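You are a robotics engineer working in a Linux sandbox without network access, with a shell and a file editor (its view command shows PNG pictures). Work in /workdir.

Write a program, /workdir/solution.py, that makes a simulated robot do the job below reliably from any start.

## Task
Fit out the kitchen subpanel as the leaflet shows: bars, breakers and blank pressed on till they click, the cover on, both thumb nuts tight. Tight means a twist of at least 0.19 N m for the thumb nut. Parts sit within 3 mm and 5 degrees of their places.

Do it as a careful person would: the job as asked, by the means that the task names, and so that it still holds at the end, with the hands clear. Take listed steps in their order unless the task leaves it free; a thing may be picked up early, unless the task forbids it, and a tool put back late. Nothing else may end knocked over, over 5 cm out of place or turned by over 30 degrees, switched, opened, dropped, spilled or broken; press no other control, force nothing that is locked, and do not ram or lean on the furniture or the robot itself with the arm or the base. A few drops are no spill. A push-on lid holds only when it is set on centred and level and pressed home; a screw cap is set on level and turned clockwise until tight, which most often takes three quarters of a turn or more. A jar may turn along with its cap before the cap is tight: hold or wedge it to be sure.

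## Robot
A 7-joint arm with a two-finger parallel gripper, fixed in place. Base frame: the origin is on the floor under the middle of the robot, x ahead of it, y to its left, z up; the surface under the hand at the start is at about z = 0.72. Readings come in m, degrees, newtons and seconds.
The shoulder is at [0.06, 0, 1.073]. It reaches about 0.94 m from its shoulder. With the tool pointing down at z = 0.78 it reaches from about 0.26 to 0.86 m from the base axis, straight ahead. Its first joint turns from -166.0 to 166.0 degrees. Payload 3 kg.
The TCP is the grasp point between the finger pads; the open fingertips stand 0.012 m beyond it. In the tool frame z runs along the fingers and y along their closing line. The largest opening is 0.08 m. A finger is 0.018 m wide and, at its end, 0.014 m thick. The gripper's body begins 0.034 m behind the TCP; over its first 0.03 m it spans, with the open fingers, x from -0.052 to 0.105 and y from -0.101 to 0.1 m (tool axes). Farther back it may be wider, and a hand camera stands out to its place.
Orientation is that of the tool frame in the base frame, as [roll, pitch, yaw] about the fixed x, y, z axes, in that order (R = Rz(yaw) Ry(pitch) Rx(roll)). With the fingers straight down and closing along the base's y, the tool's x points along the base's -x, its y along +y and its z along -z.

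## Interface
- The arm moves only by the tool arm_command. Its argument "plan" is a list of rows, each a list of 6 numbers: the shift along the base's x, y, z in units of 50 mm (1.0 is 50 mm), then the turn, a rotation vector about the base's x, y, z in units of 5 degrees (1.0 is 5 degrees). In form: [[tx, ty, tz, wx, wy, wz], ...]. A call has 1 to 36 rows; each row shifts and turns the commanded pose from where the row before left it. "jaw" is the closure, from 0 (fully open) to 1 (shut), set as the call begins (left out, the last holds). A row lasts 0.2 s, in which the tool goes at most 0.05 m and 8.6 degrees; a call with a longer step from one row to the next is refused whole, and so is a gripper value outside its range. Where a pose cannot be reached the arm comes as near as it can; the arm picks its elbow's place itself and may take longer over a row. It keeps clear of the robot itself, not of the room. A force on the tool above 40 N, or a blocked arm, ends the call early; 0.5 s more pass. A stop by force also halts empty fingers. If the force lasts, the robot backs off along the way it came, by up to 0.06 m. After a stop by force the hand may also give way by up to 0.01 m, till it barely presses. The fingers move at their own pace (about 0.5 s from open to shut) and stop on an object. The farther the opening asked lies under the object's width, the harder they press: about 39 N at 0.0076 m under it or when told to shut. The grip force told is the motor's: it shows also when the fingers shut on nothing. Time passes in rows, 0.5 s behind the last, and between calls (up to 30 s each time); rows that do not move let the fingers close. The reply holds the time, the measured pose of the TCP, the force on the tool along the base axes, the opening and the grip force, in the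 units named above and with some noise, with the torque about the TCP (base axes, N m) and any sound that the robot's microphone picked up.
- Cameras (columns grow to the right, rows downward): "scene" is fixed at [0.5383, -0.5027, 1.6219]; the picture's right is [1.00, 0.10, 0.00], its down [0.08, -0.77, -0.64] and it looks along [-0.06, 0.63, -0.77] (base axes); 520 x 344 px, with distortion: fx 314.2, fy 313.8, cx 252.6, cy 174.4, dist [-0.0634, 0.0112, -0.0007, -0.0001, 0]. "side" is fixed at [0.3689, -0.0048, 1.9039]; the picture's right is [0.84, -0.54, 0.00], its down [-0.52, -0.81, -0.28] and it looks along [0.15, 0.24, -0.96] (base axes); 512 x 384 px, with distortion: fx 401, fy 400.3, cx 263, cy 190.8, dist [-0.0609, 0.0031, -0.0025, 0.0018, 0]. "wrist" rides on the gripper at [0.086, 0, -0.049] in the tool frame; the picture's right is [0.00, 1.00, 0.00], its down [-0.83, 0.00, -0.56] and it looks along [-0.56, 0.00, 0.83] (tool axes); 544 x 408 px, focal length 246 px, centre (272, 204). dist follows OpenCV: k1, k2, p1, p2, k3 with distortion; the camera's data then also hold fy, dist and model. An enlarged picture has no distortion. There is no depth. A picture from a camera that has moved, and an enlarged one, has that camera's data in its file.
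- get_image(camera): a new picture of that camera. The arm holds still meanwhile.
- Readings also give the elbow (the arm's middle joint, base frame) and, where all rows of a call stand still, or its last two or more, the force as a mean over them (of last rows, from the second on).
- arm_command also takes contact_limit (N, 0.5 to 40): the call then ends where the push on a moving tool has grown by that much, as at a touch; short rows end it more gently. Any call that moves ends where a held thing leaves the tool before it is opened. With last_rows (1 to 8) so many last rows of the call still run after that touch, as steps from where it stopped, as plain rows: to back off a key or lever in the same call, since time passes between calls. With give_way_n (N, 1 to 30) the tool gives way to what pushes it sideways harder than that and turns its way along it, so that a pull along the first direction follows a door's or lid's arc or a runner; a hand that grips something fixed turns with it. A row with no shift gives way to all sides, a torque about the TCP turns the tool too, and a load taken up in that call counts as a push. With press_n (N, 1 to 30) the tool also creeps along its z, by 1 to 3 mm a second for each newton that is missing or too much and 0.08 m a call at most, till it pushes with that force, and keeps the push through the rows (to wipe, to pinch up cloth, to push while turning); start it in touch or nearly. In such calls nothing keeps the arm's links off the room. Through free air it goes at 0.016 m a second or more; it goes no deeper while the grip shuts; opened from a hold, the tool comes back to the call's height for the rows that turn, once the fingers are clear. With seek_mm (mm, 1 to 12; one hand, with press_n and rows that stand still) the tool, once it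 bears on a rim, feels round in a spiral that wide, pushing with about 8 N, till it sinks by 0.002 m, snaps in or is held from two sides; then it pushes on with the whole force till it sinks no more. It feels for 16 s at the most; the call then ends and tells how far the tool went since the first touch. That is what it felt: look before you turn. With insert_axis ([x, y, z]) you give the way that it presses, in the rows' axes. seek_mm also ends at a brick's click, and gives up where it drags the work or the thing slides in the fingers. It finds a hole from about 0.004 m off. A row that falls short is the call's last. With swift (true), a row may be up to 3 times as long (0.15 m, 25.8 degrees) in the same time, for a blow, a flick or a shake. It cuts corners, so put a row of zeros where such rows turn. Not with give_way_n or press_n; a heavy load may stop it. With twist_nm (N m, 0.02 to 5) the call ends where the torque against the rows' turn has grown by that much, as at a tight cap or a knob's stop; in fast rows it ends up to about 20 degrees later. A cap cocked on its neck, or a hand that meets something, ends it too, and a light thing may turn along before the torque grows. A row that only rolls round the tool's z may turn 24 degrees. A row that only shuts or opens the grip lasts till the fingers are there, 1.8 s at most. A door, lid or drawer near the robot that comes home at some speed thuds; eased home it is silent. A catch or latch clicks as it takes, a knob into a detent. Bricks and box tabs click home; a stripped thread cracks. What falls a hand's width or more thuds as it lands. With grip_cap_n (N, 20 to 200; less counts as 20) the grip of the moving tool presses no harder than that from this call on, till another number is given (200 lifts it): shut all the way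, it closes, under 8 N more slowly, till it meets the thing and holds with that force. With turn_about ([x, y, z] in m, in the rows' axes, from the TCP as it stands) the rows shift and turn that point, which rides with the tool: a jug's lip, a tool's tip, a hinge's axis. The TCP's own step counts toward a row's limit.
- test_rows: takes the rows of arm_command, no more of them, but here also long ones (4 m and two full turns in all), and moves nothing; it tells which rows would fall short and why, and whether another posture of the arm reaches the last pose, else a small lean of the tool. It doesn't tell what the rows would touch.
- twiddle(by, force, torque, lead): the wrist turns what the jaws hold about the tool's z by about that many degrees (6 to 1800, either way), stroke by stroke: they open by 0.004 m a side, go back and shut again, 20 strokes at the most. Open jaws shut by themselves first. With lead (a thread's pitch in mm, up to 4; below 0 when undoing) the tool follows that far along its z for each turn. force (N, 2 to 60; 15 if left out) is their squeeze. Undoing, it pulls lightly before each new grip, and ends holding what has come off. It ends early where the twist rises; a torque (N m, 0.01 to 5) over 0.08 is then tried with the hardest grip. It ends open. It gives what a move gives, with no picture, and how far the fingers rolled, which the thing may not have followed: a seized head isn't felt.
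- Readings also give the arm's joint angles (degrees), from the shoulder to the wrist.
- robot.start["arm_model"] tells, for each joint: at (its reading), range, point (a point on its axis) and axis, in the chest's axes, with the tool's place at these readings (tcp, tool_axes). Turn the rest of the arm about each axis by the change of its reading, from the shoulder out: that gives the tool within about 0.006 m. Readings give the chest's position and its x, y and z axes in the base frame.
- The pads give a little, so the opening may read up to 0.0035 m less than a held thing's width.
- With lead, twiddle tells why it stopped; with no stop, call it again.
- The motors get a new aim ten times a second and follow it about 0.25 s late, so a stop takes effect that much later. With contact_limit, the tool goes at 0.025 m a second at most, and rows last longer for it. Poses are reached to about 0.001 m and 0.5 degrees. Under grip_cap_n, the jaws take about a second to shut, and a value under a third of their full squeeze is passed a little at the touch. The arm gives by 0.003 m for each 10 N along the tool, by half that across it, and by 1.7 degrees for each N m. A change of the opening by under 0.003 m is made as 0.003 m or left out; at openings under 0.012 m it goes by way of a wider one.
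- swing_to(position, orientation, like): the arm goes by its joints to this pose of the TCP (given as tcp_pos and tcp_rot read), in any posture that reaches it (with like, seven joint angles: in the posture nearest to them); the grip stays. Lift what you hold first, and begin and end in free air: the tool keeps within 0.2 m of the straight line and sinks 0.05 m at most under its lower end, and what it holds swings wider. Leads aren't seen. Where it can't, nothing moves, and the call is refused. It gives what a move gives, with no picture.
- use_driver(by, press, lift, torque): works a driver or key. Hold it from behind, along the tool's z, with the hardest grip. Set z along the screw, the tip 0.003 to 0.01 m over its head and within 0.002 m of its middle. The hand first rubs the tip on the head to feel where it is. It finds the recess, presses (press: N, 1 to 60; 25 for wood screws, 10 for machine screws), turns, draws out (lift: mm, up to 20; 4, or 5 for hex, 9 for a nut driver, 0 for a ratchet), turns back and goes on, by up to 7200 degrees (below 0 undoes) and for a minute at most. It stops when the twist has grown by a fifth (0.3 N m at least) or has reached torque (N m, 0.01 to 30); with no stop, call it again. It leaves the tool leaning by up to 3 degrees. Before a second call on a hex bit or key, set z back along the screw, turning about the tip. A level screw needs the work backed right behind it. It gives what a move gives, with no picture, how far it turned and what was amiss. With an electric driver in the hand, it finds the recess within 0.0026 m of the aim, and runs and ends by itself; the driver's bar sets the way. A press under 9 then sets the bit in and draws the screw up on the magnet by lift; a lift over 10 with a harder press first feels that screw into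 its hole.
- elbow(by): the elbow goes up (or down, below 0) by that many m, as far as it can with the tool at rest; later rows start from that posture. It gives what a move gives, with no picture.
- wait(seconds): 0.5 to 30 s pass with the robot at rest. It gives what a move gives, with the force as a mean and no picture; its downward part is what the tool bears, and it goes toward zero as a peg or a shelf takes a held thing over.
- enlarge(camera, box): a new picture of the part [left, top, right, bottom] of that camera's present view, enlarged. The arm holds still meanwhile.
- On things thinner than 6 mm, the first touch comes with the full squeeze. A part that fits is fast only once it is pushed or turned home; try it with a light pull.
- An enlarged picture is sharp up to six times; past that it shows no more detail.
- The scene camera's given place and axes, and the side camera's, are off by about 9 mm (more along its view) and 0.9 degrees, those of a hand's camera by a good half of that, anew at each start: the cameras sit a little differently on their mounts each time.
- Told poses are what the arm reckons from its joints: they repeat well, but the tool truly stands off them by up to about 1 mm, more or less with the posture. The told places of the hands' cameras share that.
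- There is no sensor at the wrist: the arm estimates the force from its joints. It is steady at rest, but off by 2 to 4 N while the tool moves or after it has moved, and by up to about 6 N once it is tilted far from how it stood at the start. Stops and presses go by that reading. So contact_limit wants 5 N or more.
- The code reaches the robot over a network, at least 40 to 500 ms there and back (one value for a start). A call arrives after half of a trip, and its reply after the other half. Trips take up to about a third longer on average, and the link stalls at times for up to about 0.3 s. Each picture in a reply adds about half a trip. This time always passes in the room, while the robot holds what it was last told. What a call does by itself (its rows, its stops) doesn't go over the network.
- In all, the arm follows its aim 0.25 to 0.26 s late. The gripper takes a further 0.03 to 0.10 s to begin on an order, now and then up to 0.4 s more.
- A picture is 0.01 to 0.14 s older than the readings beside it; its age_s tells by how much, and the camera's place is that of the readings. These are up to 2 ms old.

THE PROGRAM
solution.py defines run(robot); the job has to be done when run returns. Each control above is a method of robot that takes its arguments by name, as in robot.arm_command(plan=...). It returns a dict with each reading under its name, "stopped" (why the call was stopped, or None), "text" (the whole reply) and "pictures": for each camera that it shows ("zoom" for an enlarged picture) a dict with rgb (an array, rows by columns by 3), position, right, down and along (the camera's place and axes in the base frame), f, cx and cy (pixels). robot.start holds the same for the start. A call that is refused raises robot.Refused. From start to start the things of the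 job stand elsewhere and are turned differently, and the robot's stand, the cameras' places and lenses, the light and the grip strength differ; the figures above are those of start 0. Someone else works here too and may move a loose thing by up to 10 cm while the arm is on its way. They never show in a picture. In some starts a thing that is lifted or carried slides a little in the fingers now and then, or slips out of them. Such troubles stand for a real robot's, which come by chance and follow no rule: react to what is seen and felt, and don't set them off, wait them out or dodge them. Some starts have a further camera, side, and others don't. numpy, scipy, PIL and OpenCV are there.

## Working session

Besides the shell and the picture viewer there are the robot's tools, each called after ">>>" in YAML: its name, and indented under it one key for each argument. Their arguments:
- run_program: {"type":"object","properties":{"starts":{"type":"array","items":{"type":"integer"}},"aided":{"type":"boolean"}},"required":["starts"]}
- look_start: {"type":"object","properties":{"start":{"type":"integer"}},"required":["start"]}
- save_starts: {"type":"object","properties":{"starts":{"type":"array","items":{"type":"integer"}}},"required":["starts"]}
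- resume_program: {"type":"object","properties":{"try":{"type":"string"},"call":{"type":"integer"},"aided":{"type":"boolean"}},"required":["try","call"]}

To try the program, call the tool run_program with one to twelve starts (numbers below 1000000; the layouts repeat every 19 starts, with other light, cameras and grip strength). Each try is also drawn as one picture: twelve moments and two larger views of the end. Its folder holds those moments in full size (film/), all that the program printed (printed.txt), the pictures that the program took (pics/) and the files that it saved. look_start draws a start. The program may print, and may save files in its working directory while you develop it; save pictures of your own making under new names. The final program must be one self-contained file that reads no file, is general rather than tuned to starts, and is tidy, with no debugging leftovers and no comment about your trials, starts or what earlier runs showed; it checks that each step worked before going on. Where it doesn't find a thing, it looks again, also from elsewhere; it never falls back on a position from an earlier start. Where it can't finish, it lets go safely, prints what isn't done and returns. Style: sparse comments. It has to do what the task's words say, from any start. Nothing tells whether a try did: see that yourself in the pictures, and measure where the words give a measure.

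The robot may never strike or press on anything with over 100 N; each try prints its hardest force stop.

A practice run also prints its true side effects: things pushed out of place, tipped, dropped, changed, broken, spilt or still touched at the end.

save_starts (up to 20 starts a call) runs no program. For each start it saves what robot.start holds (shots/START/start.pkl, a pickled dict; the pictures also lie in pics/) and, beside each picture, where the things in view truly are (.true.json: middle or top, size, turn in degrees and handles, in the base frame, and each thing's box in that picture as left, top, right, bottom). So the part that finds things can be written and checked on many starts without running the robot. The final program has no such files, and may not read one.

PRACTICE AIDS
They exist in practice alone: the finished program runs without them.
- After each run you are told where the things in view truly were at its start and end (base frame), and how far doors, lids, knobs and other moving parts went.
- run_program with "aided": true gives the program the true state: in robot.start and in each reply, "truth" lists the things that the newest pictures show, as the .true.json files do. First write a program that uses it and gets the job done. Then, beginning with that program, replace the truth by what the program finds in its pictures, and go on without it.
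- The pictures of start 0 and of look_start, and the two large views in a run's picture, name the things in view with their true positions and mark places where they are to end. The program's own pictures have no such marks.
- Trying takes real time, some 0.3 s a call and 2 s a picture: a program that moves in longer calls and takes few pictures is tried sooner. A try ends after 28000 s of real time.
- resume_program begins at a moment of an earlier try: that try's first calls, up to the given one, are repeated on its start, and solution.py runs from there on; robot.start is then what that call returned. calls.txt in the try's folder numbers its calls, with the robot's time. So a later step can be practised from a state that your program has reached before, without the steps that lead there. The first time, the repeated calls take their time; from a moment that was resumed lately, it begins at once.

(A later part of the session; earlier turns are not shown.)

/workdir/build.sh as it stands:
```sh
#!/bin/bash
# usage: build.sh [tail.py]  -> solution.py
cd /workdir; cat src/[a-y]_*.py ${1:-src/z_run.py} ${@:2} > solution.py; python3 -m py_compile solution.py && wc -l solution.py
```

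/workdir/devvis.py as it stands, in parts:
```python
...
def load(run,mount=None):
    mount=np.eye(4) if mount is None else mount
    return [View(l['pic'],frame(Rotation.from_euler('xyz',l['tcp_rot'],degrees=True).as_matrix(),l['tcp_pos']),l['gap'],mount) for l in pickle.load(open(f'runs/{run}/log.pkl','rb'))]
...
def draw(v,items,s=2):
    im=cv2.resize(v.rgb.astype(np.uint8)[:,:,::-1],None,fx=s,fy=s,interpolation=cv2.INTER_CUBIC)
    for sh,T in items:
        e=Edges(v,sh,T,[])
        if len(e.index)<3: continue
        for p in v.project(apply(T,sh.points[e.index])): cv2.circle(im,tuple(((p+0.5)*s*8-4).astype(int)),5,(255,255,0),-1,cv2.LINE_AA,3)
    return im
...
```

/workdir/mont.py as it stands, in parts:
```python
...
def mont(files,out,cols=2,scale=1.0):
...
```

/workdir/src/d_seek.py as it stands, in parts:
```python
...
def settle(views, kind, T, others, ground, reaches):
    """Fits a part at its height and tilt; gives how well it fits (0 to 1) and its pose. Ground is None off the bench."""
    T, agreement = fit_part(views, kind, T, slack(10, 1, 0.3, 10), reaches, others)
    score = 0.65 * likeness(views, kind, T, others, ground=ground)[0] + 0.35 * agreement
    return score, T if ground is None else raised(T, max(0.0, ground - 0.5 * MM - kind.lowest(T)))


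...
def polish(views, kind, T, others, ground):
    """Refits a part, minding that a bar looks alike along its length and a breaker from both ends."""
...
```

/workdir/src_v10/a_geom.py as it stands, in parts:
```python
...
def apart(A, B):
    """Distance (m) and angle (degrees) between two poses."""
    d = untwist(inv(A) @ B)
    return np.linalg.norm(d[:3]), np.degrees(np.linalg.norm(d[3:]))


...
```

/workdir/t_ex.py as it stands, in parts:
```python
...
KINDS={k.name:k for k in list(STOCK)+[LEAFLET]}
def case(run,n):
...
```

```bash
cd /workdir; cat src/d_stray.py; cat x_slip.py x_cfg.py x_exa.py; cat rl.py showc.py
```

```text
# ---------------------------------------------------------------- finding parts that have fallen anyhow

CUBE = np.array(list(itertools.product((0, -1, 1), repeat=3)))


def accounted(view, points, others, tone):
    """Where the view would show the tone anyway, because the first known surface on the ray has it."""
    eye = view.pose[:3, 3]
    rays, ranges = unit(points - eye), np.full((2, len(points)), np.inf)
    for shape, T in others:
        near = np.flatnonzero(np.linalg.norm(np.cross(rays, apply(T, shape.centre) - eye), axis=1) < shape.radius + 2 * MM)
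        for solid in shape.solids if len(near) else ():
            alike = int(solid.may_show(tone))
            found = solid.range_along(apply(inv(T), eye), rays[near] @ T[:3, :3], 1.5 * MM * alike)
            ranges[alike, near] = np.minimum(ranges[alike, near], found)
    return ranges[1] < ranges[0]


def tone_places(views, kind, others, ground):
    """Points in space at which the views agree on the kind's tone and no known thing accounts for it, best first."""
    heights, rays = ground + np.arange(0.002, 0.13, 0.002), []
    for view in views:
        eye = view.pose[:3, 3]
        leads = sorted(anchors(view, kind, [], ground), key=lambda lead: -lead[0])
        places = np.reshape([place for _, _, place in leads], (-1, 3))
        for place in places[~accounted(view, places, others, kind.tone)][:10]:
            rays.append(eye + np.outer((heights - eye[2]) / (place[2] - eye[2]), place - eye))
    if not rays:
        return []
    points = np.vstack(rays)
    total, count = np.zeros((2, len(points)))
    for view in views:
        index = np.flatnonzero(view.inside(view.project(points), 3))
        index = index[~view.blocked(points[index], others)]
        index = index[~accounted(view, points[index], others, kind.tone)]
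        total[index] += look_up(view, points[index, None] + CUBE * kind.blur / 2, kind.tone)[0].mean(1)
        count[index] += 1
    scores, places = (total / (count + 1)).reshape(len(rays), -1), []
    for i in np.argsort(-scores.max(1)):
        if scores[i].max() > 0.2:
            place = np.average(rays[i], 0, scores[i] ** 8)
            if all(np.linalg.norm(place - p) > max(0.025, kind.shape.radius / 2) for p in places):
                places.append(place)
    return places


def changes(view, earlier, level):
    """Per pixel, how much (0 to 1) a view differs from an earlier one from the same place."""
    pixels = np.mgrid[:view.size[0], :view.size[1]].T
    uv = earlier.project(view.on_plane(pixels.reshape(-1, 2), level)).reshape(pixels.shape)
    now, before = view.smooth.astype(np.float32), sample(earlier.smooth, uv)
    change = np.linalg.norm(now - before * np.median(now / before), axis=2) / 2048
    change = ramp(cv2.GaussianBlur(change.clip(0, 4), (0, 0), 1.0), 0.5, 2.5) * earlier.inside(uv, 2)
    size = int(7 * MM * view.f / (view.pose[2, 3] - level)) | 1
    return cv2.morphologyEx(change, cv2.MORPH_CLOSE, cv2.getStructuringElement(cv2.MORPH_ELLIPSE, (size, size)))


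def new_bar(pairs, panel, others):
    """Where a bar has come to lie in the panel, and along what heading, by pairs of a view and what is new in it."""
    grid = np.mgrid[20:45:6, -105:106:3, -150:151:3].transpose(1, 2, 3, 0)[..., ::-1] * MM
    points = apply(panel, grid.reshape(-1, 3))
    total, count = np.zeros((2, len(points)))
    for view, change in pairs:
        uv = view.project(points)
        shown = view.inside(uv, 2) & ~view.blocked(points, others)
        total += shown * sample(change, uv.reshape(-1, grid.shape[2], 2)).ravel()
        count += shown
    for shape, T in others[1:]:
        total *= shape.depth(apply(inv(T), points)) > 16 * MM
    layers, found = (total / (count + 1)).reshape(grid.shape[:3]) ** 2, []
    y, x = np.mgrid[-60:61:3, -60:61:3]
    for yaw in np.radians(np.arange(0, 180, 3)):
        along, across = x * np.cos(yaw) + y * np.sin(yaw), y * np.cos(yaw) - x * np.sin(yaw)
        kernel = ramp(abs(along), 62, 44) * np.exp(-(across / 8) ** 2)
        kernel /= kernel.sum()
        scores = np.array([cv2.filter2D(layer, -1, kernel, borderType=cv2.BORDER_CONSTANT) for layer in layers])
        found.append((scores.max(), panel @ shift(*grid.reshape(-1, 3)[scores.argmax()]) @ spin(EZ, np.degrees(yaw))))
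    return max(found, key=lambda f: f[0])


def tones_fit(views, kind, T, others, offsets=np.zeros((1, 3))):
    """Like likeness, on any background: the kind's tone should end where the part's patch of it does."""
    patch = kind.shape.toned(kind.tone)
    corners, spill = apply(T, patch.solids[1].corners if kind is COVER else patch.corners), []
    for view in views:
        ray = unit(corners.mean(0) - view.pose[:3, 3])
        across = unit(np.cross(ray, view.pose[:3, 0]))
        ring = ring_round(corners, circle(0, 0, 0, 1, 16) @ np.array([across, np.cross(ray, across), ray]), 2 * MM)
        value, inside = look_up(view, ring + offsets[:, None], kind.tone)
        spill.append((value * inside).mean(1))
    return likeness(views, kind, T, others, offsets) - 0.6 * np.mean(spill, 0)


def attitudes(kind):
    step = 8 if kind is COVER else 22.5
    for tilt in np.arange(0, 25 if kind is COVER else 181, step):
        turns = np.linspace(0, 360, 4 * max(1, round(90 * np.sin(np.radians(tilt)) / step)), endpoint=False)
        turns = turns[turns < (180 if kind in BARS + (BLANK,) else 360)] if 0 < tilt < 180 and kind is not NUT else [0]
        for turn, yaw in itertools.product(turns, np.arange(0, 360, step)):
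            yield spin(EZ, yaw) @ spin(EY, tilt) @ spin(EZ, turn)


def lookalikes(kind, T):
    """Other poses in which the patch of the kind's tone would look much the same."""
    if kind in BARS:
        return [T @ shift(x=d * MM) for d in (-22, -11, 11, 22)]
    if kind is COVER:
        return [T @ shift(y=0.176) @ spin(EZ, 180)]
    patch = kind.shape.toned(kind.tone)
    middle = shift(*patch.solids[0].corners.mean(0) if kind is NUT else patch.centre)
    yaws = range(0, kind.period, 90 if kind is DOUBLE else 180)
    turns = [spin(EZ, yaw) @ spin(EX, a) for yaw in yaws for a in (0, 180)]
    return [T @ middle @ turn @ inv(middle) for turn in turns[1:]]


class Stray:
    """Works out the pose of a part that may lie in any attitude, on anything, from close views."""

    def __init__(self, views, kind, others, ground):
        self.views, self.kind, self.others, self.ground = views, kind, others, ground
        self.points = np.vstack([apply(T, shape.cloud) for shape, T in others])

    def sunk(self, T):
        """How deep the part would be in the bench or in something else."""
        kind = self.kind
        covers = [U for shape, U in self.others if shape is COVER.bulk]
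        under = [-COVERED.distance(apply(inv(U) @ T, kind.shape.corners), 0.0) for U in covers]
        return max(0.0, self.ground - kind.lowest(T), -kind.bulk.distance(apply(inv(T), self.points), 0.0), *under)

    def fall(self, T, head_start=5 * MM):
        """How far the part would have to come down to rest on something. The stabs may bear it or let it by."""
        points, middle = apply(T, self.kind.shape.cloud) + head_start * EZ, apply(T, self.kind.shape.centre)
        falls = [(points[:, 2] - self.ground).min()]
        for shape, U in self.others + [(STAB_ROW, self.others[0][1])]:
            falls.append(falls[-1])
            if np.linalg.norm((apply(U, shape.centre) - middle)[:2]) < shape.radius + self.kind.shape.radius:
                ranges = np.array([solid.range_along(apply(inv(U), points), -U[2:3, :3], 0.0) for solid in shape.solids])
                falls[-1] = ranges[ranges > 0].min(initial=falls[-1])
        return min(np.array(falls[-2:]) - head_start, key=abs)

    def nudged(self, T, angle):
        middle, angle = shift(*apply(T, hub(self.kind))), angle * (0.3 if self.kind is COVER else 1)
        return [middle @ spin(axis, a) @ inv(middle) @ T for axis in (EX, EY, EZ) for a in (angle, -angle)]

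    def climb(self, T):
        """Turns and shifts the part by ever smaller steps while the tones fit better."""
        for size in (12, 12, 8, 8, 5, 3):
            turned, offsets = [T] + self.nudged(T, size), CUBE * size * MM / 2
            scores = np.array([tones_fit(self.views, self.kind, U, self.others, offsets) for U in turned])
            scores -= [10 * abs(self.fall(U, 0.012) + offsets[:, 2]).clip(0, 0.015) for U in turned]
            i, k = np.unravel_index(scores.argmax(), scores.shape)
            T = shift(*offsets[k]) @ turned[i]
        return T

    def rate(self, T, loose=slack(6, 6, 10, 10)):
        """Fits the edges; gives how well the part then fits, and its pose."""
        views, kind = self.views, self.kind
        T, agreement = fit_part(views, kind, T, loose, (6, 4, 2.5, 1.5, 1, 0.6), self.others)
        score = 0.4 * tones_fit(views, kind, T, self.others)[0] + 0.6 * agreement
        score -= 25 * (max(0.0, self.sunk(T) - 2.5 * MM) + np.clip(abs(self.fall(T)) - 2 * MM, 0, 6 * MM))
        if kind in BARS:
            score += 0.3 * holes_show(views, T, self.others)
        return score + (0.1 * (toggle_shows(views, kind, T) - 1) if kind in BREAKERS else 0), T

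    def best(self, place):
        kind, trials, chosen, offsets = self.kind, [], [], CUBE * 6 * MM
        for R in attitudes(kind):
            T = shift(*place) @ R @ shift(*-hub(kind))
            fall = self.fall(T, 0.02)
            T = raised(T, -fall * (abs(fall) < 0.016))
            if self.sunk(T) < 0.018:
                scores = tones_fit(self.views, kind, T, self.others, offsets)
                scores -= 10 * abs(offsets[:, 2]) + 0.1 * (abs(fall) > 0.016)
                T = shift(*offsets[scores.argmax()]) @ T
                level = max(R[2, :3] @ rest[2, :3] for rest in kind.rests + kind.odd_rests) > 0.98
                trials.append((scores.max() + 0.1 * level - 10 * self.sunk(T), T))
        twins = [spin(EZ, yaw) for yaw in range(0, 360, 180 if kind in BARS else kind.period)]
        for score, T in sorted(trials, key=lambda trial: -trial[0])[:200]:
            if score > 0.2 and len(chosen) < 10 and all(apart(T @ twin, U)[1] > 35 for U in chosen for twin in twins):
                chosen.append(T)
        resting = [T for _, T in poses_near(self.views, kind, place, self.others, self.ground)]
        found = sorted(map(self.rate, [self.climb(T) for T in chosen] + resting), key=lambda f: -f[0])
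        found += [self.rate(U) for _, T in found[:3] for U in lookalikes(kind, T)]
        return self.refined(found)

    def bar_along(self, line):
        """The best pose of a bar that lies about along the x axis of line."""
        kind, found = self.kind, []
        for rest, aside in itertools.product(kind.rests + kind.odd_rests + [spin(EX, 180)], (-6, -2, 2, 6)):
            T = line @ shift(0, aside * MM, 8 * MM) @ frame(rest[:3, :3], np.zeros(3)) @ shift(*-kind.shape.centre)
            found.append(self.rate(raised(T, -self.fall(T, 0.02))))
        found.sort(key=lambda f: -f[0])
        return self.refined(found + [self.rate(T @ shift(x=d * MM)) for _, T in found[:3] for d in (-11, -5, 5, 11)])

    def refined(self, found):
        for angle in (20, 12, 20, 8):
            score, T = max(found, key=lambda f: f[0], default=(0, None))
            if 0.1 < score < 0.8:
                shifted = [shift(*d * angle * MM / 3) @ T for d in CUBE if abs(d).sum() == 1]
                found += [self.rate(U) for U in self.nudged(T, angle) + [T @ spin(EZ, 180)] + shifted]
        return max(found, key=lambda f: f[0], default=(0, None))


def nearest_rest(kind, T, ground):
    """The pose nearest to T in which a part lies on the bench in one of its usual ways."""
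    ways = [(U, rest) for U in (T, T @ spin(EZ, 180))[:1 + (kind in BARS)] for rest in kind.rests]
    T, rest = max(ways, key=lambda way: way[0][2, :3] @ way[1][2, :3])
    turn = T[:3, :3] @ rest[:3, :3].T
    yaw = heading([turn[0, 0] + turn[1, 1], turn[1, 0] - turn[0, 1]])
    return shift(*apply(T, kind.shape.centre)[:2], ground) @ spin(EZ, yaw) @ centred(kind, rest)

_lt=Fitter.lower_to
def lt(j,seat,high,low,aside=UPRIGHT):
    a=j.arm; kind=j.held.kind
    if not hasattr(j,'rng'): j.rng=np.random.default_rng(int(abs(j.panel[:2,3]).sum()*1e6)+SEED); j.inj=collections.Counter()
    rng=j.rng
    if j.inj[j.count]<REPEAT.get(kind.name.split()[-1],0) and rng.random()<(CHANCE if kind in BREAKERS+BARS else 2*CHANCE):
        j.inj[j.count]+=1
        mode=rng.choice(['high','low','off'],p=[.35,.2,.45]); goal=j.panel@(aside if kind not in BARS or rng.random()<.7 else UPRIGHT)@seat@inv(j.in_hand); T=raised(goal,high); d=np.zeros(3)
        if mode=='off':
            for _ in range(20):
                d=np.array([rng.uniform(-.09,.09),rng.uniform(-.06,.06),.02+(.045 if kind in (NUT,BLANK) else 0)*rng.random()]); U=shift(*j.panel[:3,:3]@d)@T; q,ok=j.linkage.solve(U)
                if ok[0] and j.leeway(j.obstacles(),U,j.linkage.forward(q)[1][0],.012)>=.012: T=U; break
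        j.travel(T)
        if mode=='low': a.follow([raised(goal,low+rng.uniform(0,.02))],contact_limit=8)
        j.check_hold()
        note('INJECT',kind.name,mode,(d*1e3).round(),f'n{a.robot.n}')
        a.jaws(min(.08,j.width+.008)); a.follow([raised(a.aim,.025)],rest=1); a.jaws(0); j.check_hold()
        note('  still held')
    return _lt(j,seat,high,low,aside)
Fitter.lower_to=lt


_se=Looker.search
def se(j,kind):
    try: return _se(j,kind)
    except Trouble as e:
        if 'not to be found' in str(e):
            j.nf=getattr(j,'nf',0)+1
            if j.nf>=2: note('GIVE UP'); raise SystemExit
        raise
Looker.search=se
_r2=run
def run(robot):
    try: _r2(robot)
    except SystemExit: pass

SEED,CHANCE,REPEAT=11,0.17,{'nut':1,'blank':1,'bar':1,'breaker':1}
_ph=Fitter.press_home
def ph(j):
    if j.count==int(abs(j.panel[:2,3]).sum()*1e6)%13: j.arm.pops+=1; note('INJECT pop')
    _ph(j)
Fitter.press_home=ph
import traceback
def overlay(views,kind,T,name):
    ims=[]
    for v in views:
        im=v.rgb[:,:,::-1].copy()
        if T is not None:
            e=Edges(v,kind.shape,T,[])
            for p in v.project(apply(T,kind.shape.points[e.index])): cv2.circle(im,tuple((p*8).astype(int)),6,(255,255,0),-1,cv2.LINE_AA,3)
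        ims.append(cv2.resize(im,(400,300),interpolation=cv2.INTER_AREA))
    cv2.imwrite(name,np.hstack(ims))
_ex=Looker.examine
def ex(j,t):
    got=[]; v0=j.view
    j.view=lambda *a:(got.append(v0(*a)),got[-1])[1]
    place=apply(t.pose,hub(t.kind)); others=[(x.kind.name,x.pose,x.fitted) for x in j.things if x is not t]; t0=time.process_time()
    try: r=_ex(j,t)
    finally: del j.view
    n=j.arm.robot.n
    pickle.dump(dict(kind=t.kind.name,place=place,things=others,panel=j.panel,mount=j.arm.mount,wood=j.wood,calls=n,pose=t.pose if r else None),open(f'ex_{n}.pkl','wb'))
    overlay(got,t.kind,t.pose if r else None,f'ex_{n}.png')
    note(f'  examine {r} {where(j,t)} z {(t.centre[2]-j.ground)*1e3:.0f} up {t.pose[2,:3].round(2)} astray {t.astray} cpu {time.process_time()-t0:.0f} n{n}')
    return r
Looker.examine=ex
trace(Handler,'shove',lambda j,r,t,g:f'{g.push}')
trace(Handler,'way_back',lambda j,r,t,*g:f'rank {r[1].rank} cost {r[1].cost:.0f} w {r[1].width*1e3:.0f}' if r else 'NONE')
trace(Looker,'survey',lambda j,r,*a:f'{len(r)} views')
trace(Handler,'pull_free',lambda j,r:f'F {j.arm.force[2]} pops {j.arm.pops}')
trace(Fitter,'press_again',lambda j,r,k,p:f'{k.name} {r}')
import sys,numpy as np
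np.set_printoptions(suppress=True,linewidth=200,precision=3)
def log(run): return {r[0]:r for r in (eval(l.replace('np.float64','')) for l in open(f'/workdir/runs/{run}/log.txt'))}
if __name__=='__main__':
    L=log(sys.argv[1])
    for n in range(int(sys.argv[2]),int(sys.argv[3])+1):
        if n in L:
            _,k,a,r,h=L[n]
            if r['t'] is None: print(n,k); continue
            print(n,k[:5],{x:y for x,y in a.items() if x not in('position','orientation','like')},'t',r['t'],r['tcp_pos'],r['tcp_rot'],np.round(r['joint angles']).astype(int).tolist() if len(sys.argv)>4 else '','F',r['wrist_force'],'Mz',r['wrist_torque'][2],'gap',r['finger_gap'],(r['stopped'] or '')[:70],h or '')
exec(open('/workdir/replay.py').read())
import sys
ims=[]
for arg in sys.argv[3:]:
    run,ns=arg.split(':'); L=rl.log(run); P=dict(zip([n for n in sorted(L) if L[n][1] in('get_image','enlarge')],pics(run)))
    for n in eval('['+ns+']'):
        n=max(m for m in P if m<=n); im=cv2.resize(cv2.imread(P[n]),(544,408)); cv2.putText(im,f'{run[9:]}:{n}',(3,24),0,0.8,(0,255,255),2); ims.append(im)
mont(ims,'/workdir/v/a.png',int(sys.argv[1]),float(sys.argv[2]))
```

```bash
cd /workdir; cat runs/046_start3011/trace.txt | cut -c1-200 | tail -70
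```

```text
  set_down tilt 18 ag 0.85 inhand [ 1.   0.2  1.4  0.2  0.1 -0.8] n276
  inspect True blu [-501.  -80.] rest2 n279
  take tilt 20 w 44.0 gap 43.9 grip 42.9 F -3.3 n286
  set_down tilt 70 ag 0.89 inhand [-0.2 -0.1  1.1 -0.1 -0.1 -0.1] n294
  inspect True blu [-500.  -80.] rest0 n297
  take tilt 0 w 44.0 gap 43.5 grip 42.9 F -2.4 n304
  sight hand 0.81 [ 0.8 -0.   1.3  0.  -1.4 -0.3] panel 0.94 [ 0.4  0.1 -0. ] n309
  sight hand 0.84 [ 1.3 -0.   1.   0.1 -2.1 -0.4] panel 0.91 [-0.  -0.3  0. ] n311
  lower_to touch 1.0 n313
  press 12 z 800.8 F 9.58 snaps 4 pops 0 n314
  press 20 z 799.8 F 17.74 snaps 5 pops 0 n315
checkpoint 5 318
yellow breaker
  inspect True yel [-220.  -88.] rest2 n321
  take tilt 13 w 44.0 gap 43.9 grip 43.0 F -2.5 n329
  set_down tilt 77 ag 1.00 inhand [-0.1  0.1  1.2  0.   0.2  0.1] n338
  inspect True yel [-551. -105.] rest0 n341
  take tilt 0 w 44.0 gap 43.5 grip 43.0 F -2.4 n348
INJECT yellow breaker high [0. 0. 0.] n352
  !! the yellow breaker slipped out n355
  forget yel [28. -0.] rest0 n355
  examine True yel [  5. -53.] rest2 z 63 up [ 0.62  0.77 -0.17] astray True cpu 17 n365
  way_back rank 1 cost 104 w 45 n365
  pull_free F -2.0 pops 0 n374
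  take tilt 40 w 45.3 gap 45.6 grip 42.0 F -1.0 n375
  set_down tilt 49 ag 0.88 inhand [ 0.8 -0.1  2.9  0.3 -1.5  0.2] n384
  examine True yel [-554.  -56.] rest1 z 12 up [-1.  0.  0.] astray False cpu 10 n391
  inspect True yel [-554.  -56.] rest1 n391
  inspect True yel [-553.  -57.] rest1 n394
  take tilt 20 w 44.0 gap 43.9 grip 43.1 F -2.3 n401
  set_down tilt 70 ag 0.94 inhand [ 1.1  0.   0.3  0.1 -0.1  0. ] n409
  inspect True yel [-501.  -80.] rest0 n412
  take tilt 0 w 44.0 gap 43.5 grip 43.1 F -2.5 n419
  sight hand 0.75 [ 0.8  0.1  0.9  0.  -0.4 -0.2] panel 0.87 [ 0.1 -0.1  0. ] n424
  sight hand 0.79 [ 0.9  0.1  0.8 -0.1 -0.7 -0.3] panel 0.76 [ 0.1 -0.1  0. ] n426
  lower_to touch 0.6 n428
  press 12 z 800.8 F 9.52 snaps 5 pops 0 n429
  press 20 z 800.3 F 17.5 snaps 6 pops 0 n430
checkpoint 6 433
yellow breaker
  inspect True yel [-238.   19.] rest2 n437
  take tilt 0 w 60.0 gap 60.2 grip 43.1 F -1.7 n444
  set_down tilt 1 ag 0.88 inhand [-0.7 -0.3  1.  -0.4  1.4 -0.6] n451
  inspect True yel [-500.  -30.] rest2 n454
  take tilt 20 w 44.0 gap 43.9 grip 43.4 F -1.9 n461
  set_down tilt 70 ag 0.89 inhand [ 0.1 -0.1  0.5 -0.   0.2 -0.1] n468
  inspect True yel [-501.  -80.] rest0 n471
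  take tilt 0 w 44.0 gap 43.5 grip 43.3 F -2.6 n478
  lower_to: TROUBLE the arm did not arrive (the held thing left the tool; the commanded pose is now the measured one) n481
  !! the arm did not arrive (the held thing left the tool; the commanded pose is now the measured one) n481
  forget yel [-160.   34.] rest0 n481
  examine False yel [-322.   48.] rest0 z 27 up [0. 0. 1.] astray True cpu 12 n491
  survey 10 views n511
  examine False yel [ -91. -164.] rest0 z 4 up [0. 0. 1.] astray True cpu 0 n518
  examine False yel [-119. -153.] rest0 z 53 up [0. 0. 1.] astray True cpu 0 n524
  survey 26 views n576
  examine False yel [384.  90.] rest0 z 22 up [0. 0. 1.] astray True cpu 0 n582
  examine False yel [  69. -146.] rest0 z 5 up [0. 0. 1.] astray True cpu 0 n589
  examine False yel [421.  83.] rest0 z 21 up [0. 0. 1.] astray True cpu 18 n596
  examine False yel [ -15. -147.] rest0 z 77 up [0. 0. 1.] astray True cpu 0 n603
  !! the yellow breaker is not to be found n603
  survey 10 views n624
  examine False yel [-347.   47.] rest0 z 7 up [0. 0. 1.] astray True cpu 12 n630
  examine False yel [-128. -148.] rest0 z 71 up [0. 0. 1.] astray True cpu 0 n636
  survey 26 views n689
  examine False yel [ -91. -169.] rest0 z 13 up [0. 0. 1.] astray True cpu 0 n696
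  examine False yel [384.  90.] rest0 z 23 up [0. 0. 1.] astray True cpu 0 n703
  examine False yel [  70. -145.] rest0 z 5 up [0. 0. 1.] astray True cpu 0 n710
  examine False yel [ -29. -147.] rest0 z 90 up [0. 0. 1.] astray True cpu 0 n716
GIVE UP
```

```bash
cd /workdir; python3 - <<'E'
import cv2,numpy as np
ims=[cv2.imread(f'runs/046_start3011/ex_{n}.png') for n in (491,630)]
cv2.imwrite('v/a.png',np.vstack(ims))
E
cat t_ex.py; ls runs/046_start3011 | grep -v '^ex_\|^ck_'
```

```text
exec(open('/workdir/replay.py').read())
import sys
KINDS={k.name:k for k in list(STOCK)+[LEAFLET]}
def case(run,n):
    D=pickle.load(open(f'runs/{run}/ex_{n}.pkl','rb')); off=min(rl.log(run))-1
    L=rl.log(run); P=pics(run); ks=[m for m in sorted(L) if L[m][1] in('get_image','enlarge')]; P=P[len(P)-len(ks):] if len(P)>=len(ks) else P
    V=[]
    for m in [m for m in ks if m<=n][-3:]:
        r=[L[x][3] for x in sorted(L) if x<m and L[x][3]['t'] is not None][-1]
        v=View(picture(P[ks.index(m)]),frame(Rotation.from_euler('xyz',r['tcp_rot'],degrees=True).as_matrix(),r['tcp_pos']),r['finger_gap'],D['mount']); v.maps=tone_maps(v.rgb,D['wood']); V.append(v)
    others=[(PANEL.bulk,D['panel'])]+[(KINDS[k].bulk,T) for k,T,f in D['things']]
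    return V,KINDS[D['kind']],D['place'],others,D['panel']
if __name__=='__main__':
  ims=[]
  for arg in sys.argv[1:]:
    run,ns=arg.split(':')
    for n in ns.split(','):
        V,kind,place,others,P=case(run,int(n)); g=P[2,3]; t=time.time()
        places=[p for p in tone_places(V,kind,others,g) if np.linalg.norm(p-place)<kind.shape.radius+.02]; T=None
        for p in places[:1]:
            sc,T=Stray(V,kind,others,g).best(p)
            print(n,kind.name,(apply(inv(P),p)*1e3).round(),round(sc,2),T is not None and (T[2,:3].round(2),'low %.1f'%((kind.lowest(T)-g)*1e3),overlaps(kind,T,others),'tones %.2f'%tones_fit(V,kind,T,others)[0],'like %.2f'%likeness(V,kind,T,others)[0]),round(time.time()-t))
        if not places: print(n,'no places')
        ims+=[draw(v,[(kind.shape,T)] if T is not None else [],1) for v in V]+[tonepic(V[1])]
  mont(ims,'v/a.png',4,0.7)
calls.txt
film
film.png
log.txt
pics
printed.txt
solution.py
trace.txt
```

View /workdir/v/a.png

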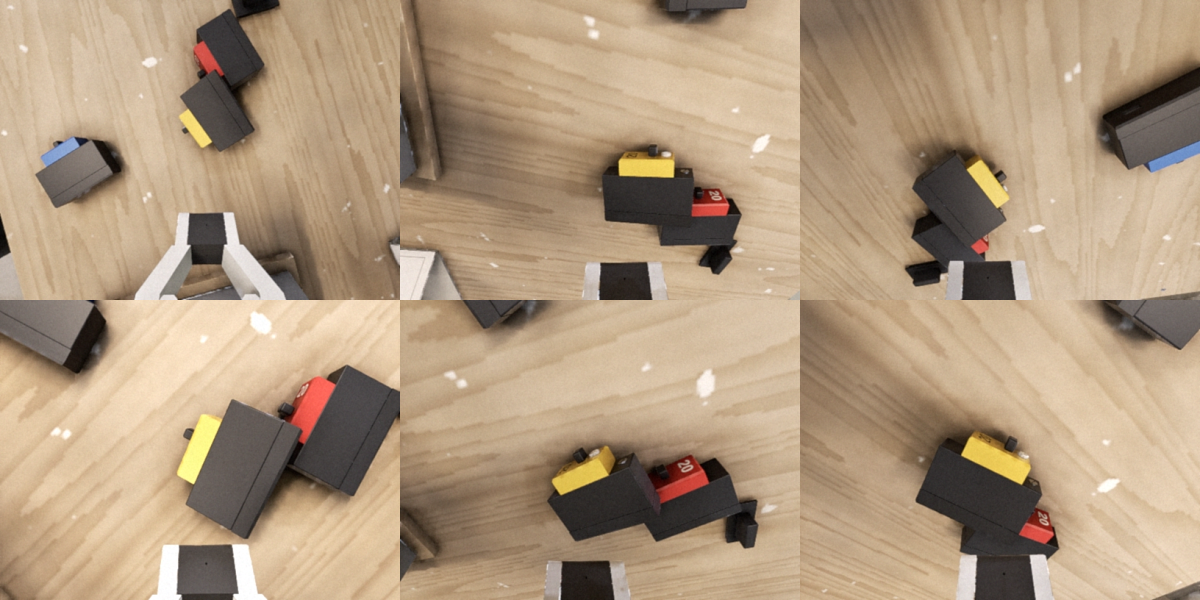

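```bash
cd /workdir; ./build.sh; cat replay.py | head -40; python3 t_ex.py 046_start3011:491,630
```

```text
2534 solution.py
exec(open('/workdir/devvis.py').read())
import rl
def picture(f):
    d=json.load(open(f[:-3]+'json')); d['rgb']=cv2.imread(f)[:,:,::-1].copy(); return d
def pics(run): return sorted((f for f in glob.glob(f'/workdir/runs/{run}/pics/*.png') if 'scene' not in f and 'side' not in f and '/000_' not in f),key=lambda f:int(f.split('/')[-1].split('_')[0]))
class Replay:
    class Refused(Exception): pass
    def __init__(s,run,start):
        s.start=pickle.load(open(f'/workdir/shots/{start}/start.pkl','rb')); s.L=rl.log(run); s.P=pics(run); s.n=0; s.k=0
    def __getattr__(s,name):
        def f(**a):
            s.n+=1; _,k,_,r,h=s.L[s.n]; assert k==name,(s.n,k,name)
            if k in('get_image','enlarge'): s.k+=1; return {'pictures':{'wrist' if k=='get_image' else 'zoom':picture(s.P[s.k-1])}}
            return dict(r,text='\n'.join(h))
        return f
def views_by_call(run,mount,wood):
    L=rl.log(run); P=iter(pics(run)); out={}; last=None
    for n in sorted(L):
        _,k,_,r,h=L[n]
        if k in('get_image','enlarge'): out[n]=(next(P),last)
        else: last=r
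    def get(n):
        f,r=out[n]; v=View(picture(f),frame(Rotation.from_euler('xyz',r['tcp_rot'],degrees=True).as_matrix(),r['tcp_pos']),r['finger_gap'],mount); v.maps=tone_maps(v.rgb,wood); return v
    return get,sorted(out)
491 yellow breaker [-338.   50.   24.] 0.37 (array([-0.94, -0.22, -0.26]), 'low -1.4', True, 'tones 0.82', 'like 0.82') 11
630 yellow breaker [-352.   44.   30.] 0.31 (array([-0.18,  0.43, -0.89]), 'low 22.7', False, 'tones 0.65', 'like 0.68') 12
```

View /workdir/v/a.png

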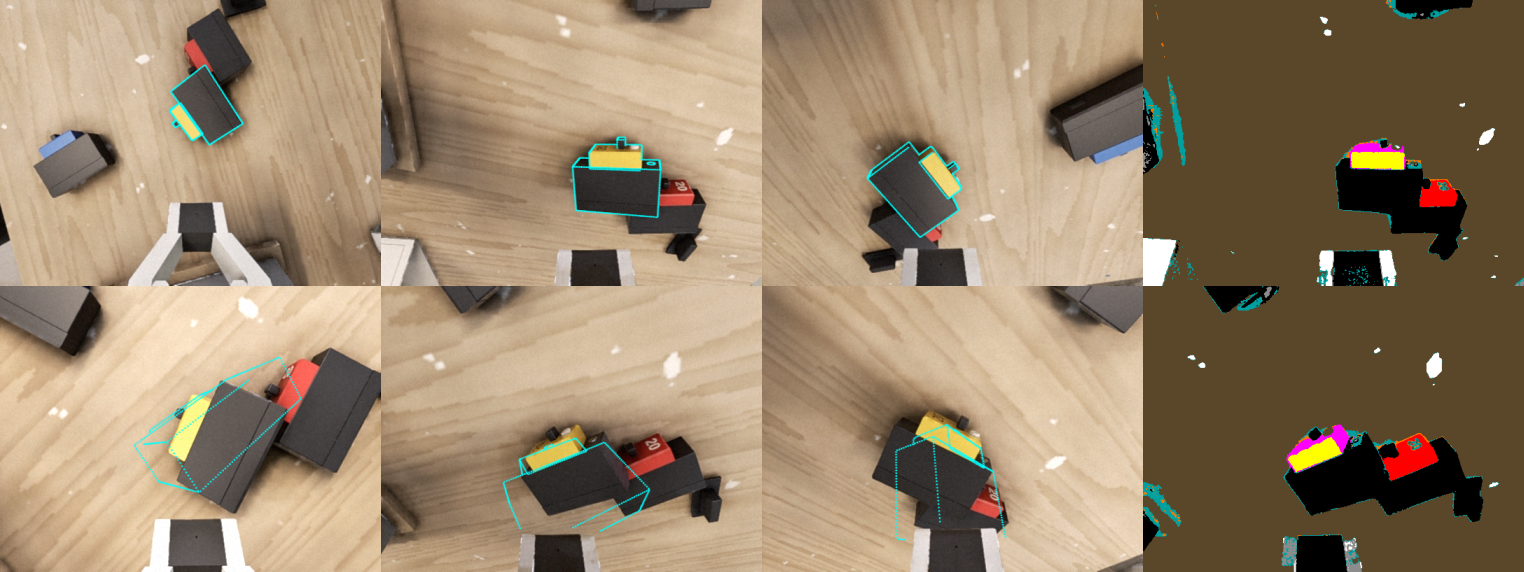

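```bash
cd /workdir; cat > t_3011.py <<'E'
exec(open('/workdir/t_ex.py').read().split("if __name__")[0])
ims=[]
for n in (491,630):
    V,kind,place,others,P=case('046_start3011',n); g=P[2,3]
    D=pickle.load(open(f'runs/046_start3011/ex_{n}.pkl','rb'))
    near=[(KINDS[k],T) for k,T,f in D['things'] if np.linalg.norm(T[:3,3]-place)<.15]
    for k,T in near:
        o=[(s,U) for s,U in others if U is not T]
        sc,U=settle(V,k,T,o,g,(6,3,1.5,1)); sc2,U2=polish(V,k,T,o,g)
        print(n,k.name,round(sc,2),np.round(apart(T,U),3),round(sc2,2),np.round(apart(T,U2),3))
    ims+=[draw(v,[(k.shape,T) for k,T in near],1) for v in V]
mont(ims,'v/a.png',3,0.7)
E
python3 t_3011.py; sed -n 1,245p src/d_seek.py | grep -n "^def " ; sed -n '/^def settle/,/^def showing/p' src/d_seek.py
```

```text
491 red breaker 0.1 [0. 0.] 0.32 [  0.001 180.   ]
491 blue breaker 0.14 [0. 0.] 0.23 [  0.001 180.   ]
630 red breaker 0.09 [0. 0.] 0.28 [  0.001 180.   ]
630 blue breaker 0.14 [0. 0.] 0.14 [0. 0.]
5:def ramp(v, zero, one):
9:def bench_colour(pixels, percentile):
17:def tone_maps(rgb, wood):
44:def look_up(view, points, tones):
50:def ring_round(corners, directions, margin):
56:def likeness(views, kind, T, others, offsets=np.zeros((1, 3)), ground=None):
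88:def anchors(view, kind, others, ground):
105:def settle(views, kind, T, others, ground, reaches):
112:def showing(views, place, others, count):
119:def hub(kind):
125:def poses_near(views, kind, place, others, ground):
147:def toggle_shows(views, kind, T):
157:def holes_show(views, T, others):
174:def centred(kind, rest):
179:def polish(views, kind, T, others, ground):
195:def overlaps(kind, T, others):
200:def seek(views, kind, others, ground, wanted=1, allowed=lambda place: True):
225:def find_leaflet(views, panel):
def settle(views, kind, T, others, ground, reaches):
    """Fits a part at its height and tilt; gives how well it fits (0 to 1) and its pose. Ground is None off the bench."""
    T, agreement = fit_part(views, kind, T, slack(10, 1, 0.3, 10), reaches, others)
    score = 0.65 * likeness(views, kind, T, others, ground=ground)[0] + 0.35 * agreement
    return score, T if ground is None else raised(T, max(0.0, ground - 0.5 * MM - kind.lowest(T)))


def showing(views, place, others, count):
```

View /workdir/v/a.png

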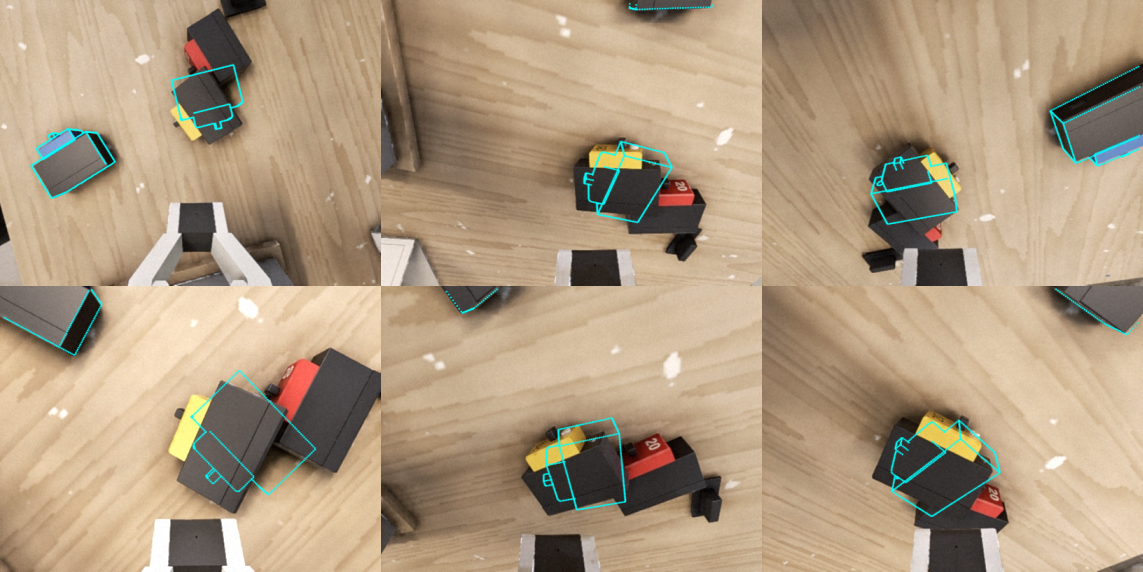

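```bash
cd /workdir; sed -n '44,245p' src/d_seek.py
```

```text
def look_up(view, points, tones):
    uv = view.project(points)
    column, row = np.moveaxis(uv.round().astype(int).clip(0, view.size - 1), -1, 0)
    return view.maps[row, column, tones] / 255, view.inside(uv)


def ring_round(corners, directions, margin):
    """Points just outside the corners, two for each direction."""
    outer = corners[(corners @ directions.T).argmax(0)]
    return np.vstack([outer, (outer + np.roll(outer, 1, 0)) / 2]) + np.vstack([directions, directions]) * margin


def likeness(views, kind, T, others, offsets=np.zeros((1, 3)), ground=None):
    """How well the tones in the views fit a part at T, for each offset. Bare bench should show round it."""
    shape = kind.shape
    points, tones = shape.spots, shape.tones
    if ground is not None:
        margin = (7 if kind in BARS else 4) * MM + 0.06 * shape.radius
        halo = ring_round(apply(T, shape.corners), circle(0, 0, 0, 1, 24), margin)
        halo[:, 2] = ground
        points, tones = np.vstack([points, apply(inv(T), halo)]), np.r_[tones, np.full(48, WOOD)]
    world = apply(T, points)
    groups, mirrors = np.unique(tones), np.zeros(len(tones), bool)
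    if kind is NEUTRAL_BAR:  # its sides mirror the bench
        mirrors[:len(shape.spots)] = shape.normals @ T[2, :3] < 0.5
    total, count = np.zeros((len(offsets), len(groups))), np.zeros((len(offsets), len(groups)))
    for view in views:
        eye = apply(inv(T), view.pose[:3, 3])
        facing = np.ones(len(points))
        facing[:len(shape.spots)] = (unit(eye - shape.spots) * shape.normals).sum(1)
        index = np.flatnonzero((facing > 0.15) & ~mirrors)
        index = index[~shape.hides(points[index], eye, -0.05 * MM)]
        index = index[~view.blocked(world[index], others)]
        value, inside = look_up(view, world[index] + offsets[:, None], tones[index])
        if kind is NEUTRAL_BAR:
            value -= 2.5 * (tones[index] == WOOD) * look_up(view, world[index] + offsets[:, None], GREY)[0]
        member = (tones[index, None] == groups) * facing[index, None]
        total += (value * inside) @ member
        count += inside @ member
    weight = np.where(groups == WOOD, 0.6, 1.0)
    shown = count / (count + 1.5) if kind in BARS else np.ones_like(count)
    return (total / (count + 1.5)) @ weight / ((0.3 + 0.7 * shown) @ weight)


def anchors(view, kind, others, ground):
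    """Places at which the view shows much of the kind's tone, with their strength."""
    scale = view.f / max(view.pose[2, 3] - ground, 0.05)
    sigma = kind.blur * scale
    shrink = max(1.0, sigma / 2)
    tone = view.maps[..., kind.tone] / np.float32(255)
    tone = cv2.resize(tone, None, fx=1 / shrink, fy=1 / shrink, interpolation=cv2.INTER_AREA)
    near, far = (cv2.GaussianBlur(tone, (0, 0), k * sigma / shrink, borderType=cv2.BORDER_REPLICATE) for k in (1, 4))
    tone = near - far if kind.tone in (GREY, DARK) else near
    floor = 0.03 if kind is PANEL else 0.2
    rows, columns = np.nonzero((tone >= cv2.dilate(tone, np.ones((7, 7)))) & (tone > floor))
    height = np.median(kind.shape.spots[kind.shape.tones == kind.tone, 2])
    places = view.on_plane((np.c_[columns, rows] + 0.5) * shrink - 0.5, ground + (height if len(kind.rests) == 1 else 0.02))
    free = ~view.blocked(places, others)
    return list(zip(tone[rows, columns][free], [view] * free.sum(), places[free]))


def settle(views, kind, T, others, ground, reaches):
    """Fits a part at its height and tilt; gives how well it fits (0 to 1) and its pose. Ground is None off the bench."""
    T, agreement = fit_part(views, kind, T, slack(10, 1, 0.3, 10), reaches, others)
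    score = 0.65 * likeness(views, kind, T, others, ground=ground)[0] + 0.35 * agreement
    return score, T if ground is None else raised(T, max(0.0, ground - 0.5 * MM - kind.lowest(T)))


def showing(views, place, others, count):
    """The views that show a place largest."""
    place = np.array([place])
    good = [v for v in views if v.inside(v.project(place), 10)[0] and not v.blocked(place + [0, 0, 0.01], others)[0]]
    return sorted(good, key=lambda v: np.linalg.norm(place - v.pose[:3, 3]) ** 2 / v.f)[:count]


def hub(kind):
    """The middle of a patch of the tone by which a kind is sought."""
    coloured = kind.shape.spots[kind.shape.tones == kind.tone]
    return (coloured[coloured[:, 1] > 0] if kind is COVER else coloured).mean(0)


def poses_near(views, kind, place, others, ground):
    """The best poses of a part whose tone shows at place."""
    shape = kind.shape
    stride = shape.radius / 14 if shape.radius > 0.1 else 4 * MM
    steps = np.arange(-4, 5) * stride
    offsets = np.array([(x, y, 0) for x in steps for y in steps])
    period = 360 if kind is COVER else kind.period
    trials = []
    for rest, yaw in itertools.product(kind.rests, np.arange(0, period, 6 if shape.radius > 0.1 else 12)):
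        T = raised(spin(EZ, yaw) @ rest, ground)
        T[:2, 3] += place[:2] - apply(T, hub(kind))[:2]
        scores = likeness(views[:2], kind, T, others, offsets, ground)
        trials.append((scores.max(), shift(*offsets[scores.argmax()]) @ T))
    trials.sort(key=lambda trial: -trial[0])
    chosen = []
    for score, T in trials:
        if score > max(0.35, trials[0][0] - 0.12) and len(chosen) < 4 and all(apart(T, U)[1] > 20 for U in chosen):
            chosen.append(T)
    reaches = (16, 10, 6, 4, 2, 1) if shape.radius > 0.1 else (5, 3, 2, 1)
    return [settle(views, kind, T, others, ground, reaches) for T in chosen]


def toggle_shows(views, kind, T):
    """How dark the views are where the toggle of a breaker at T would be."""
    points, values = np.array([p for p, _ in kind.shape.solids[2].surface(1.5 * MM) if p[2] > 0.062]), []
    for view in views:
        world = apply(T, points[~kind.shape.hides(points, apply(inv(T), view.pose[:3, 3]))])
        value, inside = look_up(view, world[~view.blocked(world, [])], DARK)
        values += list(value[inside])
    return np.sum(values) / (len(values) + 2)


def holes_show(views, T, others):
    """How far the views speak for (up to 0.6) or against the dark holes of a bar at T."""
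    holes = [(x, 5.8 * s, 14, 0, s, 0) for x in np.arange(-4, 5) * 11 for s in (1, -1)]
    holes += [(x, 0, 0, 0, 0, -1) for x in (-40, 40)]
    points, normals = np.hsplit(np.array(holes, float), 2)
    contrasts = [0.0] * 6
    for view in views:
        world = apply(T, points * MM)
        shown = (unit(view.pose[:3, 3] - world) * (normals @ T[:3, :3].T)).sum(1) > 0.3
        shown &= view.inside(view.project(world), 8) & ~view.blocked(world, others)
        if shown.any():
            uv = view.project(world[shown] + np.outer([0, -5.5, 5.5], T[:3, 0] * MM)[:, None])
            hole, *beside = sample(view.smooth, uv).mean(2)
            contrasts += list(ramp(hole / np.minimum(*beside), 1, 0.9) - 0.4)
    return np.mean(contrasts)


def centred(kind, rest):
    """A resting part with its middle over the origin."""
    return shift(*-apply(rest, kind.shape.centre)[:2]) @ rest


def polish(views, kind, T, others, ground):
    """Refits a part, minding that a bar looks alike along its length and a breaker from both ends."""
    guesses = [T]
    if kind in BARS:
        middle = shift(*apply(T, kind.shape.centre)[:2], ground) @ spin(EZ, heading(T[:3, 0]))
        guesses = [middle @ shift(x=d * MM) @ spin(EZ, yaw) @ centred(kind, kind.rests[rest])
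                   for d in (0, -5, 5, -11, 11, -17, 17, -23, 23) for rest, yaw in ((0, 0), (1, 0), (1, 180))]
    reaches = (10, 6, 4, 2, 1, 0.6) if kind is COVER else (4, 2.5, 1.5, 1, 0.6)
    score, T = max((settle(views, kind, U, others, ground, reaches) for U in guesses),
                   key=lambda f: f[0] + (0.25 * holes_show(views, f[1], others) if kind in BARS else 0))
    if kind in BREAKERS:
        turned = settle(views, kind, T @ spin(EZ, 180), others, ground, (1.5, 1, 0.6))
        return max((score, T), turned, key=lambda f: f[0] + 0.5 * toggle_shows(views, kind, f[1]))
    return score, T


def overlaps(kind, T, others):
    inner = apply(T, kind.shape.centre + 0.7 * (kind.shape.spots - kind.shape.centre))
    return any((shape.depth(apply(inv(U), inner)) < 0).mean() > 0.05 for shape, U in others)


def seek(views, kind, others, ground, wanted=1, allowed=lambda place: True):
    """Up to wanted parts of a kind in the views, as (score, pose), best first."""
    leads = [a for v in views for a in anchors(v, kind, others, ground) if allowed(a[2])]
    places = np.array([place for _, _, place in leads]).reshape(-1, 3)
    reach = max(0.015, kind.shape.radius / 3)
    strengths = np.array([strength for strength, _, _ in leads])
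    support = [strength + 0.3 * np.sqrt(strengths[np.linalg.norm(places - place, axis=1) < reach].sum())
               for strength, _, place in leads]
    tried, found = [], []
    for i in np.argsort(support)[::-1]:
        _, view, place = leads[i]
        if len(tried) < 5 + 4 * wanted and all(np.linalg.norm(place - p) > reach for p in tried):
            tried.append(place)
            best = [view] + [v for v in showing(views, place, others, 3) if v is not view][:2]
            for _, T in poses_near(best, kind, place, others, ground):
                middle = apply(T, kind.shape.centre)
                if allowed(middle) and not overlaps(kind, T, others):
                    found.append(settle(showing(views, middle, others, 6) or best, kind, T, others, ground, (2, 1)))
    chosen = []
    for score, T in sorted(found, key=lambda f: -f[0]):
        if score > 0.4 and not overlaps(kind, T, [(kind.shape, U) for _, U in chosen]):
            chosen.append((score, T))
    return chosen[:wanted]


def find_leaflet(views, panel):
    """The leaflet stands behind the panel and roughly faces the way it does. Its foot is told by paper meeting wood."""
    def border(out):
        foot = [(x, -out) for x in np.linspace(-200, 200, 21)]
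        sides = [(x, s) for x in (-210 - out, 210 + out) for s in np.linspace(10, 100, 10)]
        return np.array([(x, s * (0.475 if s > 0 else 1), 0.88 * max(s, 0)) for x, s in foot + sides]) * MM

    points, tones = np.vstack([border(-8), border(8)]), np.repeat([WHITE, WOOD], 41)
    grid = np.array([(x, y, 0) for x in np.arange(-0.42, 0.43, 0.01) for y in np.arange(0.13, 0.42, 0.008)])
    offsets, trials = grid @ panel[:3, :3].T, []
    views = showing(views, apply(panel, [0, 0.25, 0]), [], 4) or views
    for yaw in np.arange(-25, 26, 2.5):
        T = panel @ spin(EZ, yaw)
        spots = apply(T, points) + offsets[:, None]
        values, inside = np.array([look_up(view, spots, tones) for view in views]).swapaxes(0, 1)
        means = (values * inside).sum(0) / (inside.sum(0) + 0.3)
        scores = (means[:, :41] * means[:, 41:]).mean(1)
        trials.append((scores.max(), shift(*offsets[scores.argmax()]) @ T))
    best = max(trials, key=lambda trial: trial[0])[1]
    T = settle(views, LEAFLET, best, [(PANEL.bulk, panel)], panel[2, 3], (8, 6, 4, 2))[1]
    return T if apart(T, best)[0] < 0.02 and apart(T, best)[1] < 4 else best
```

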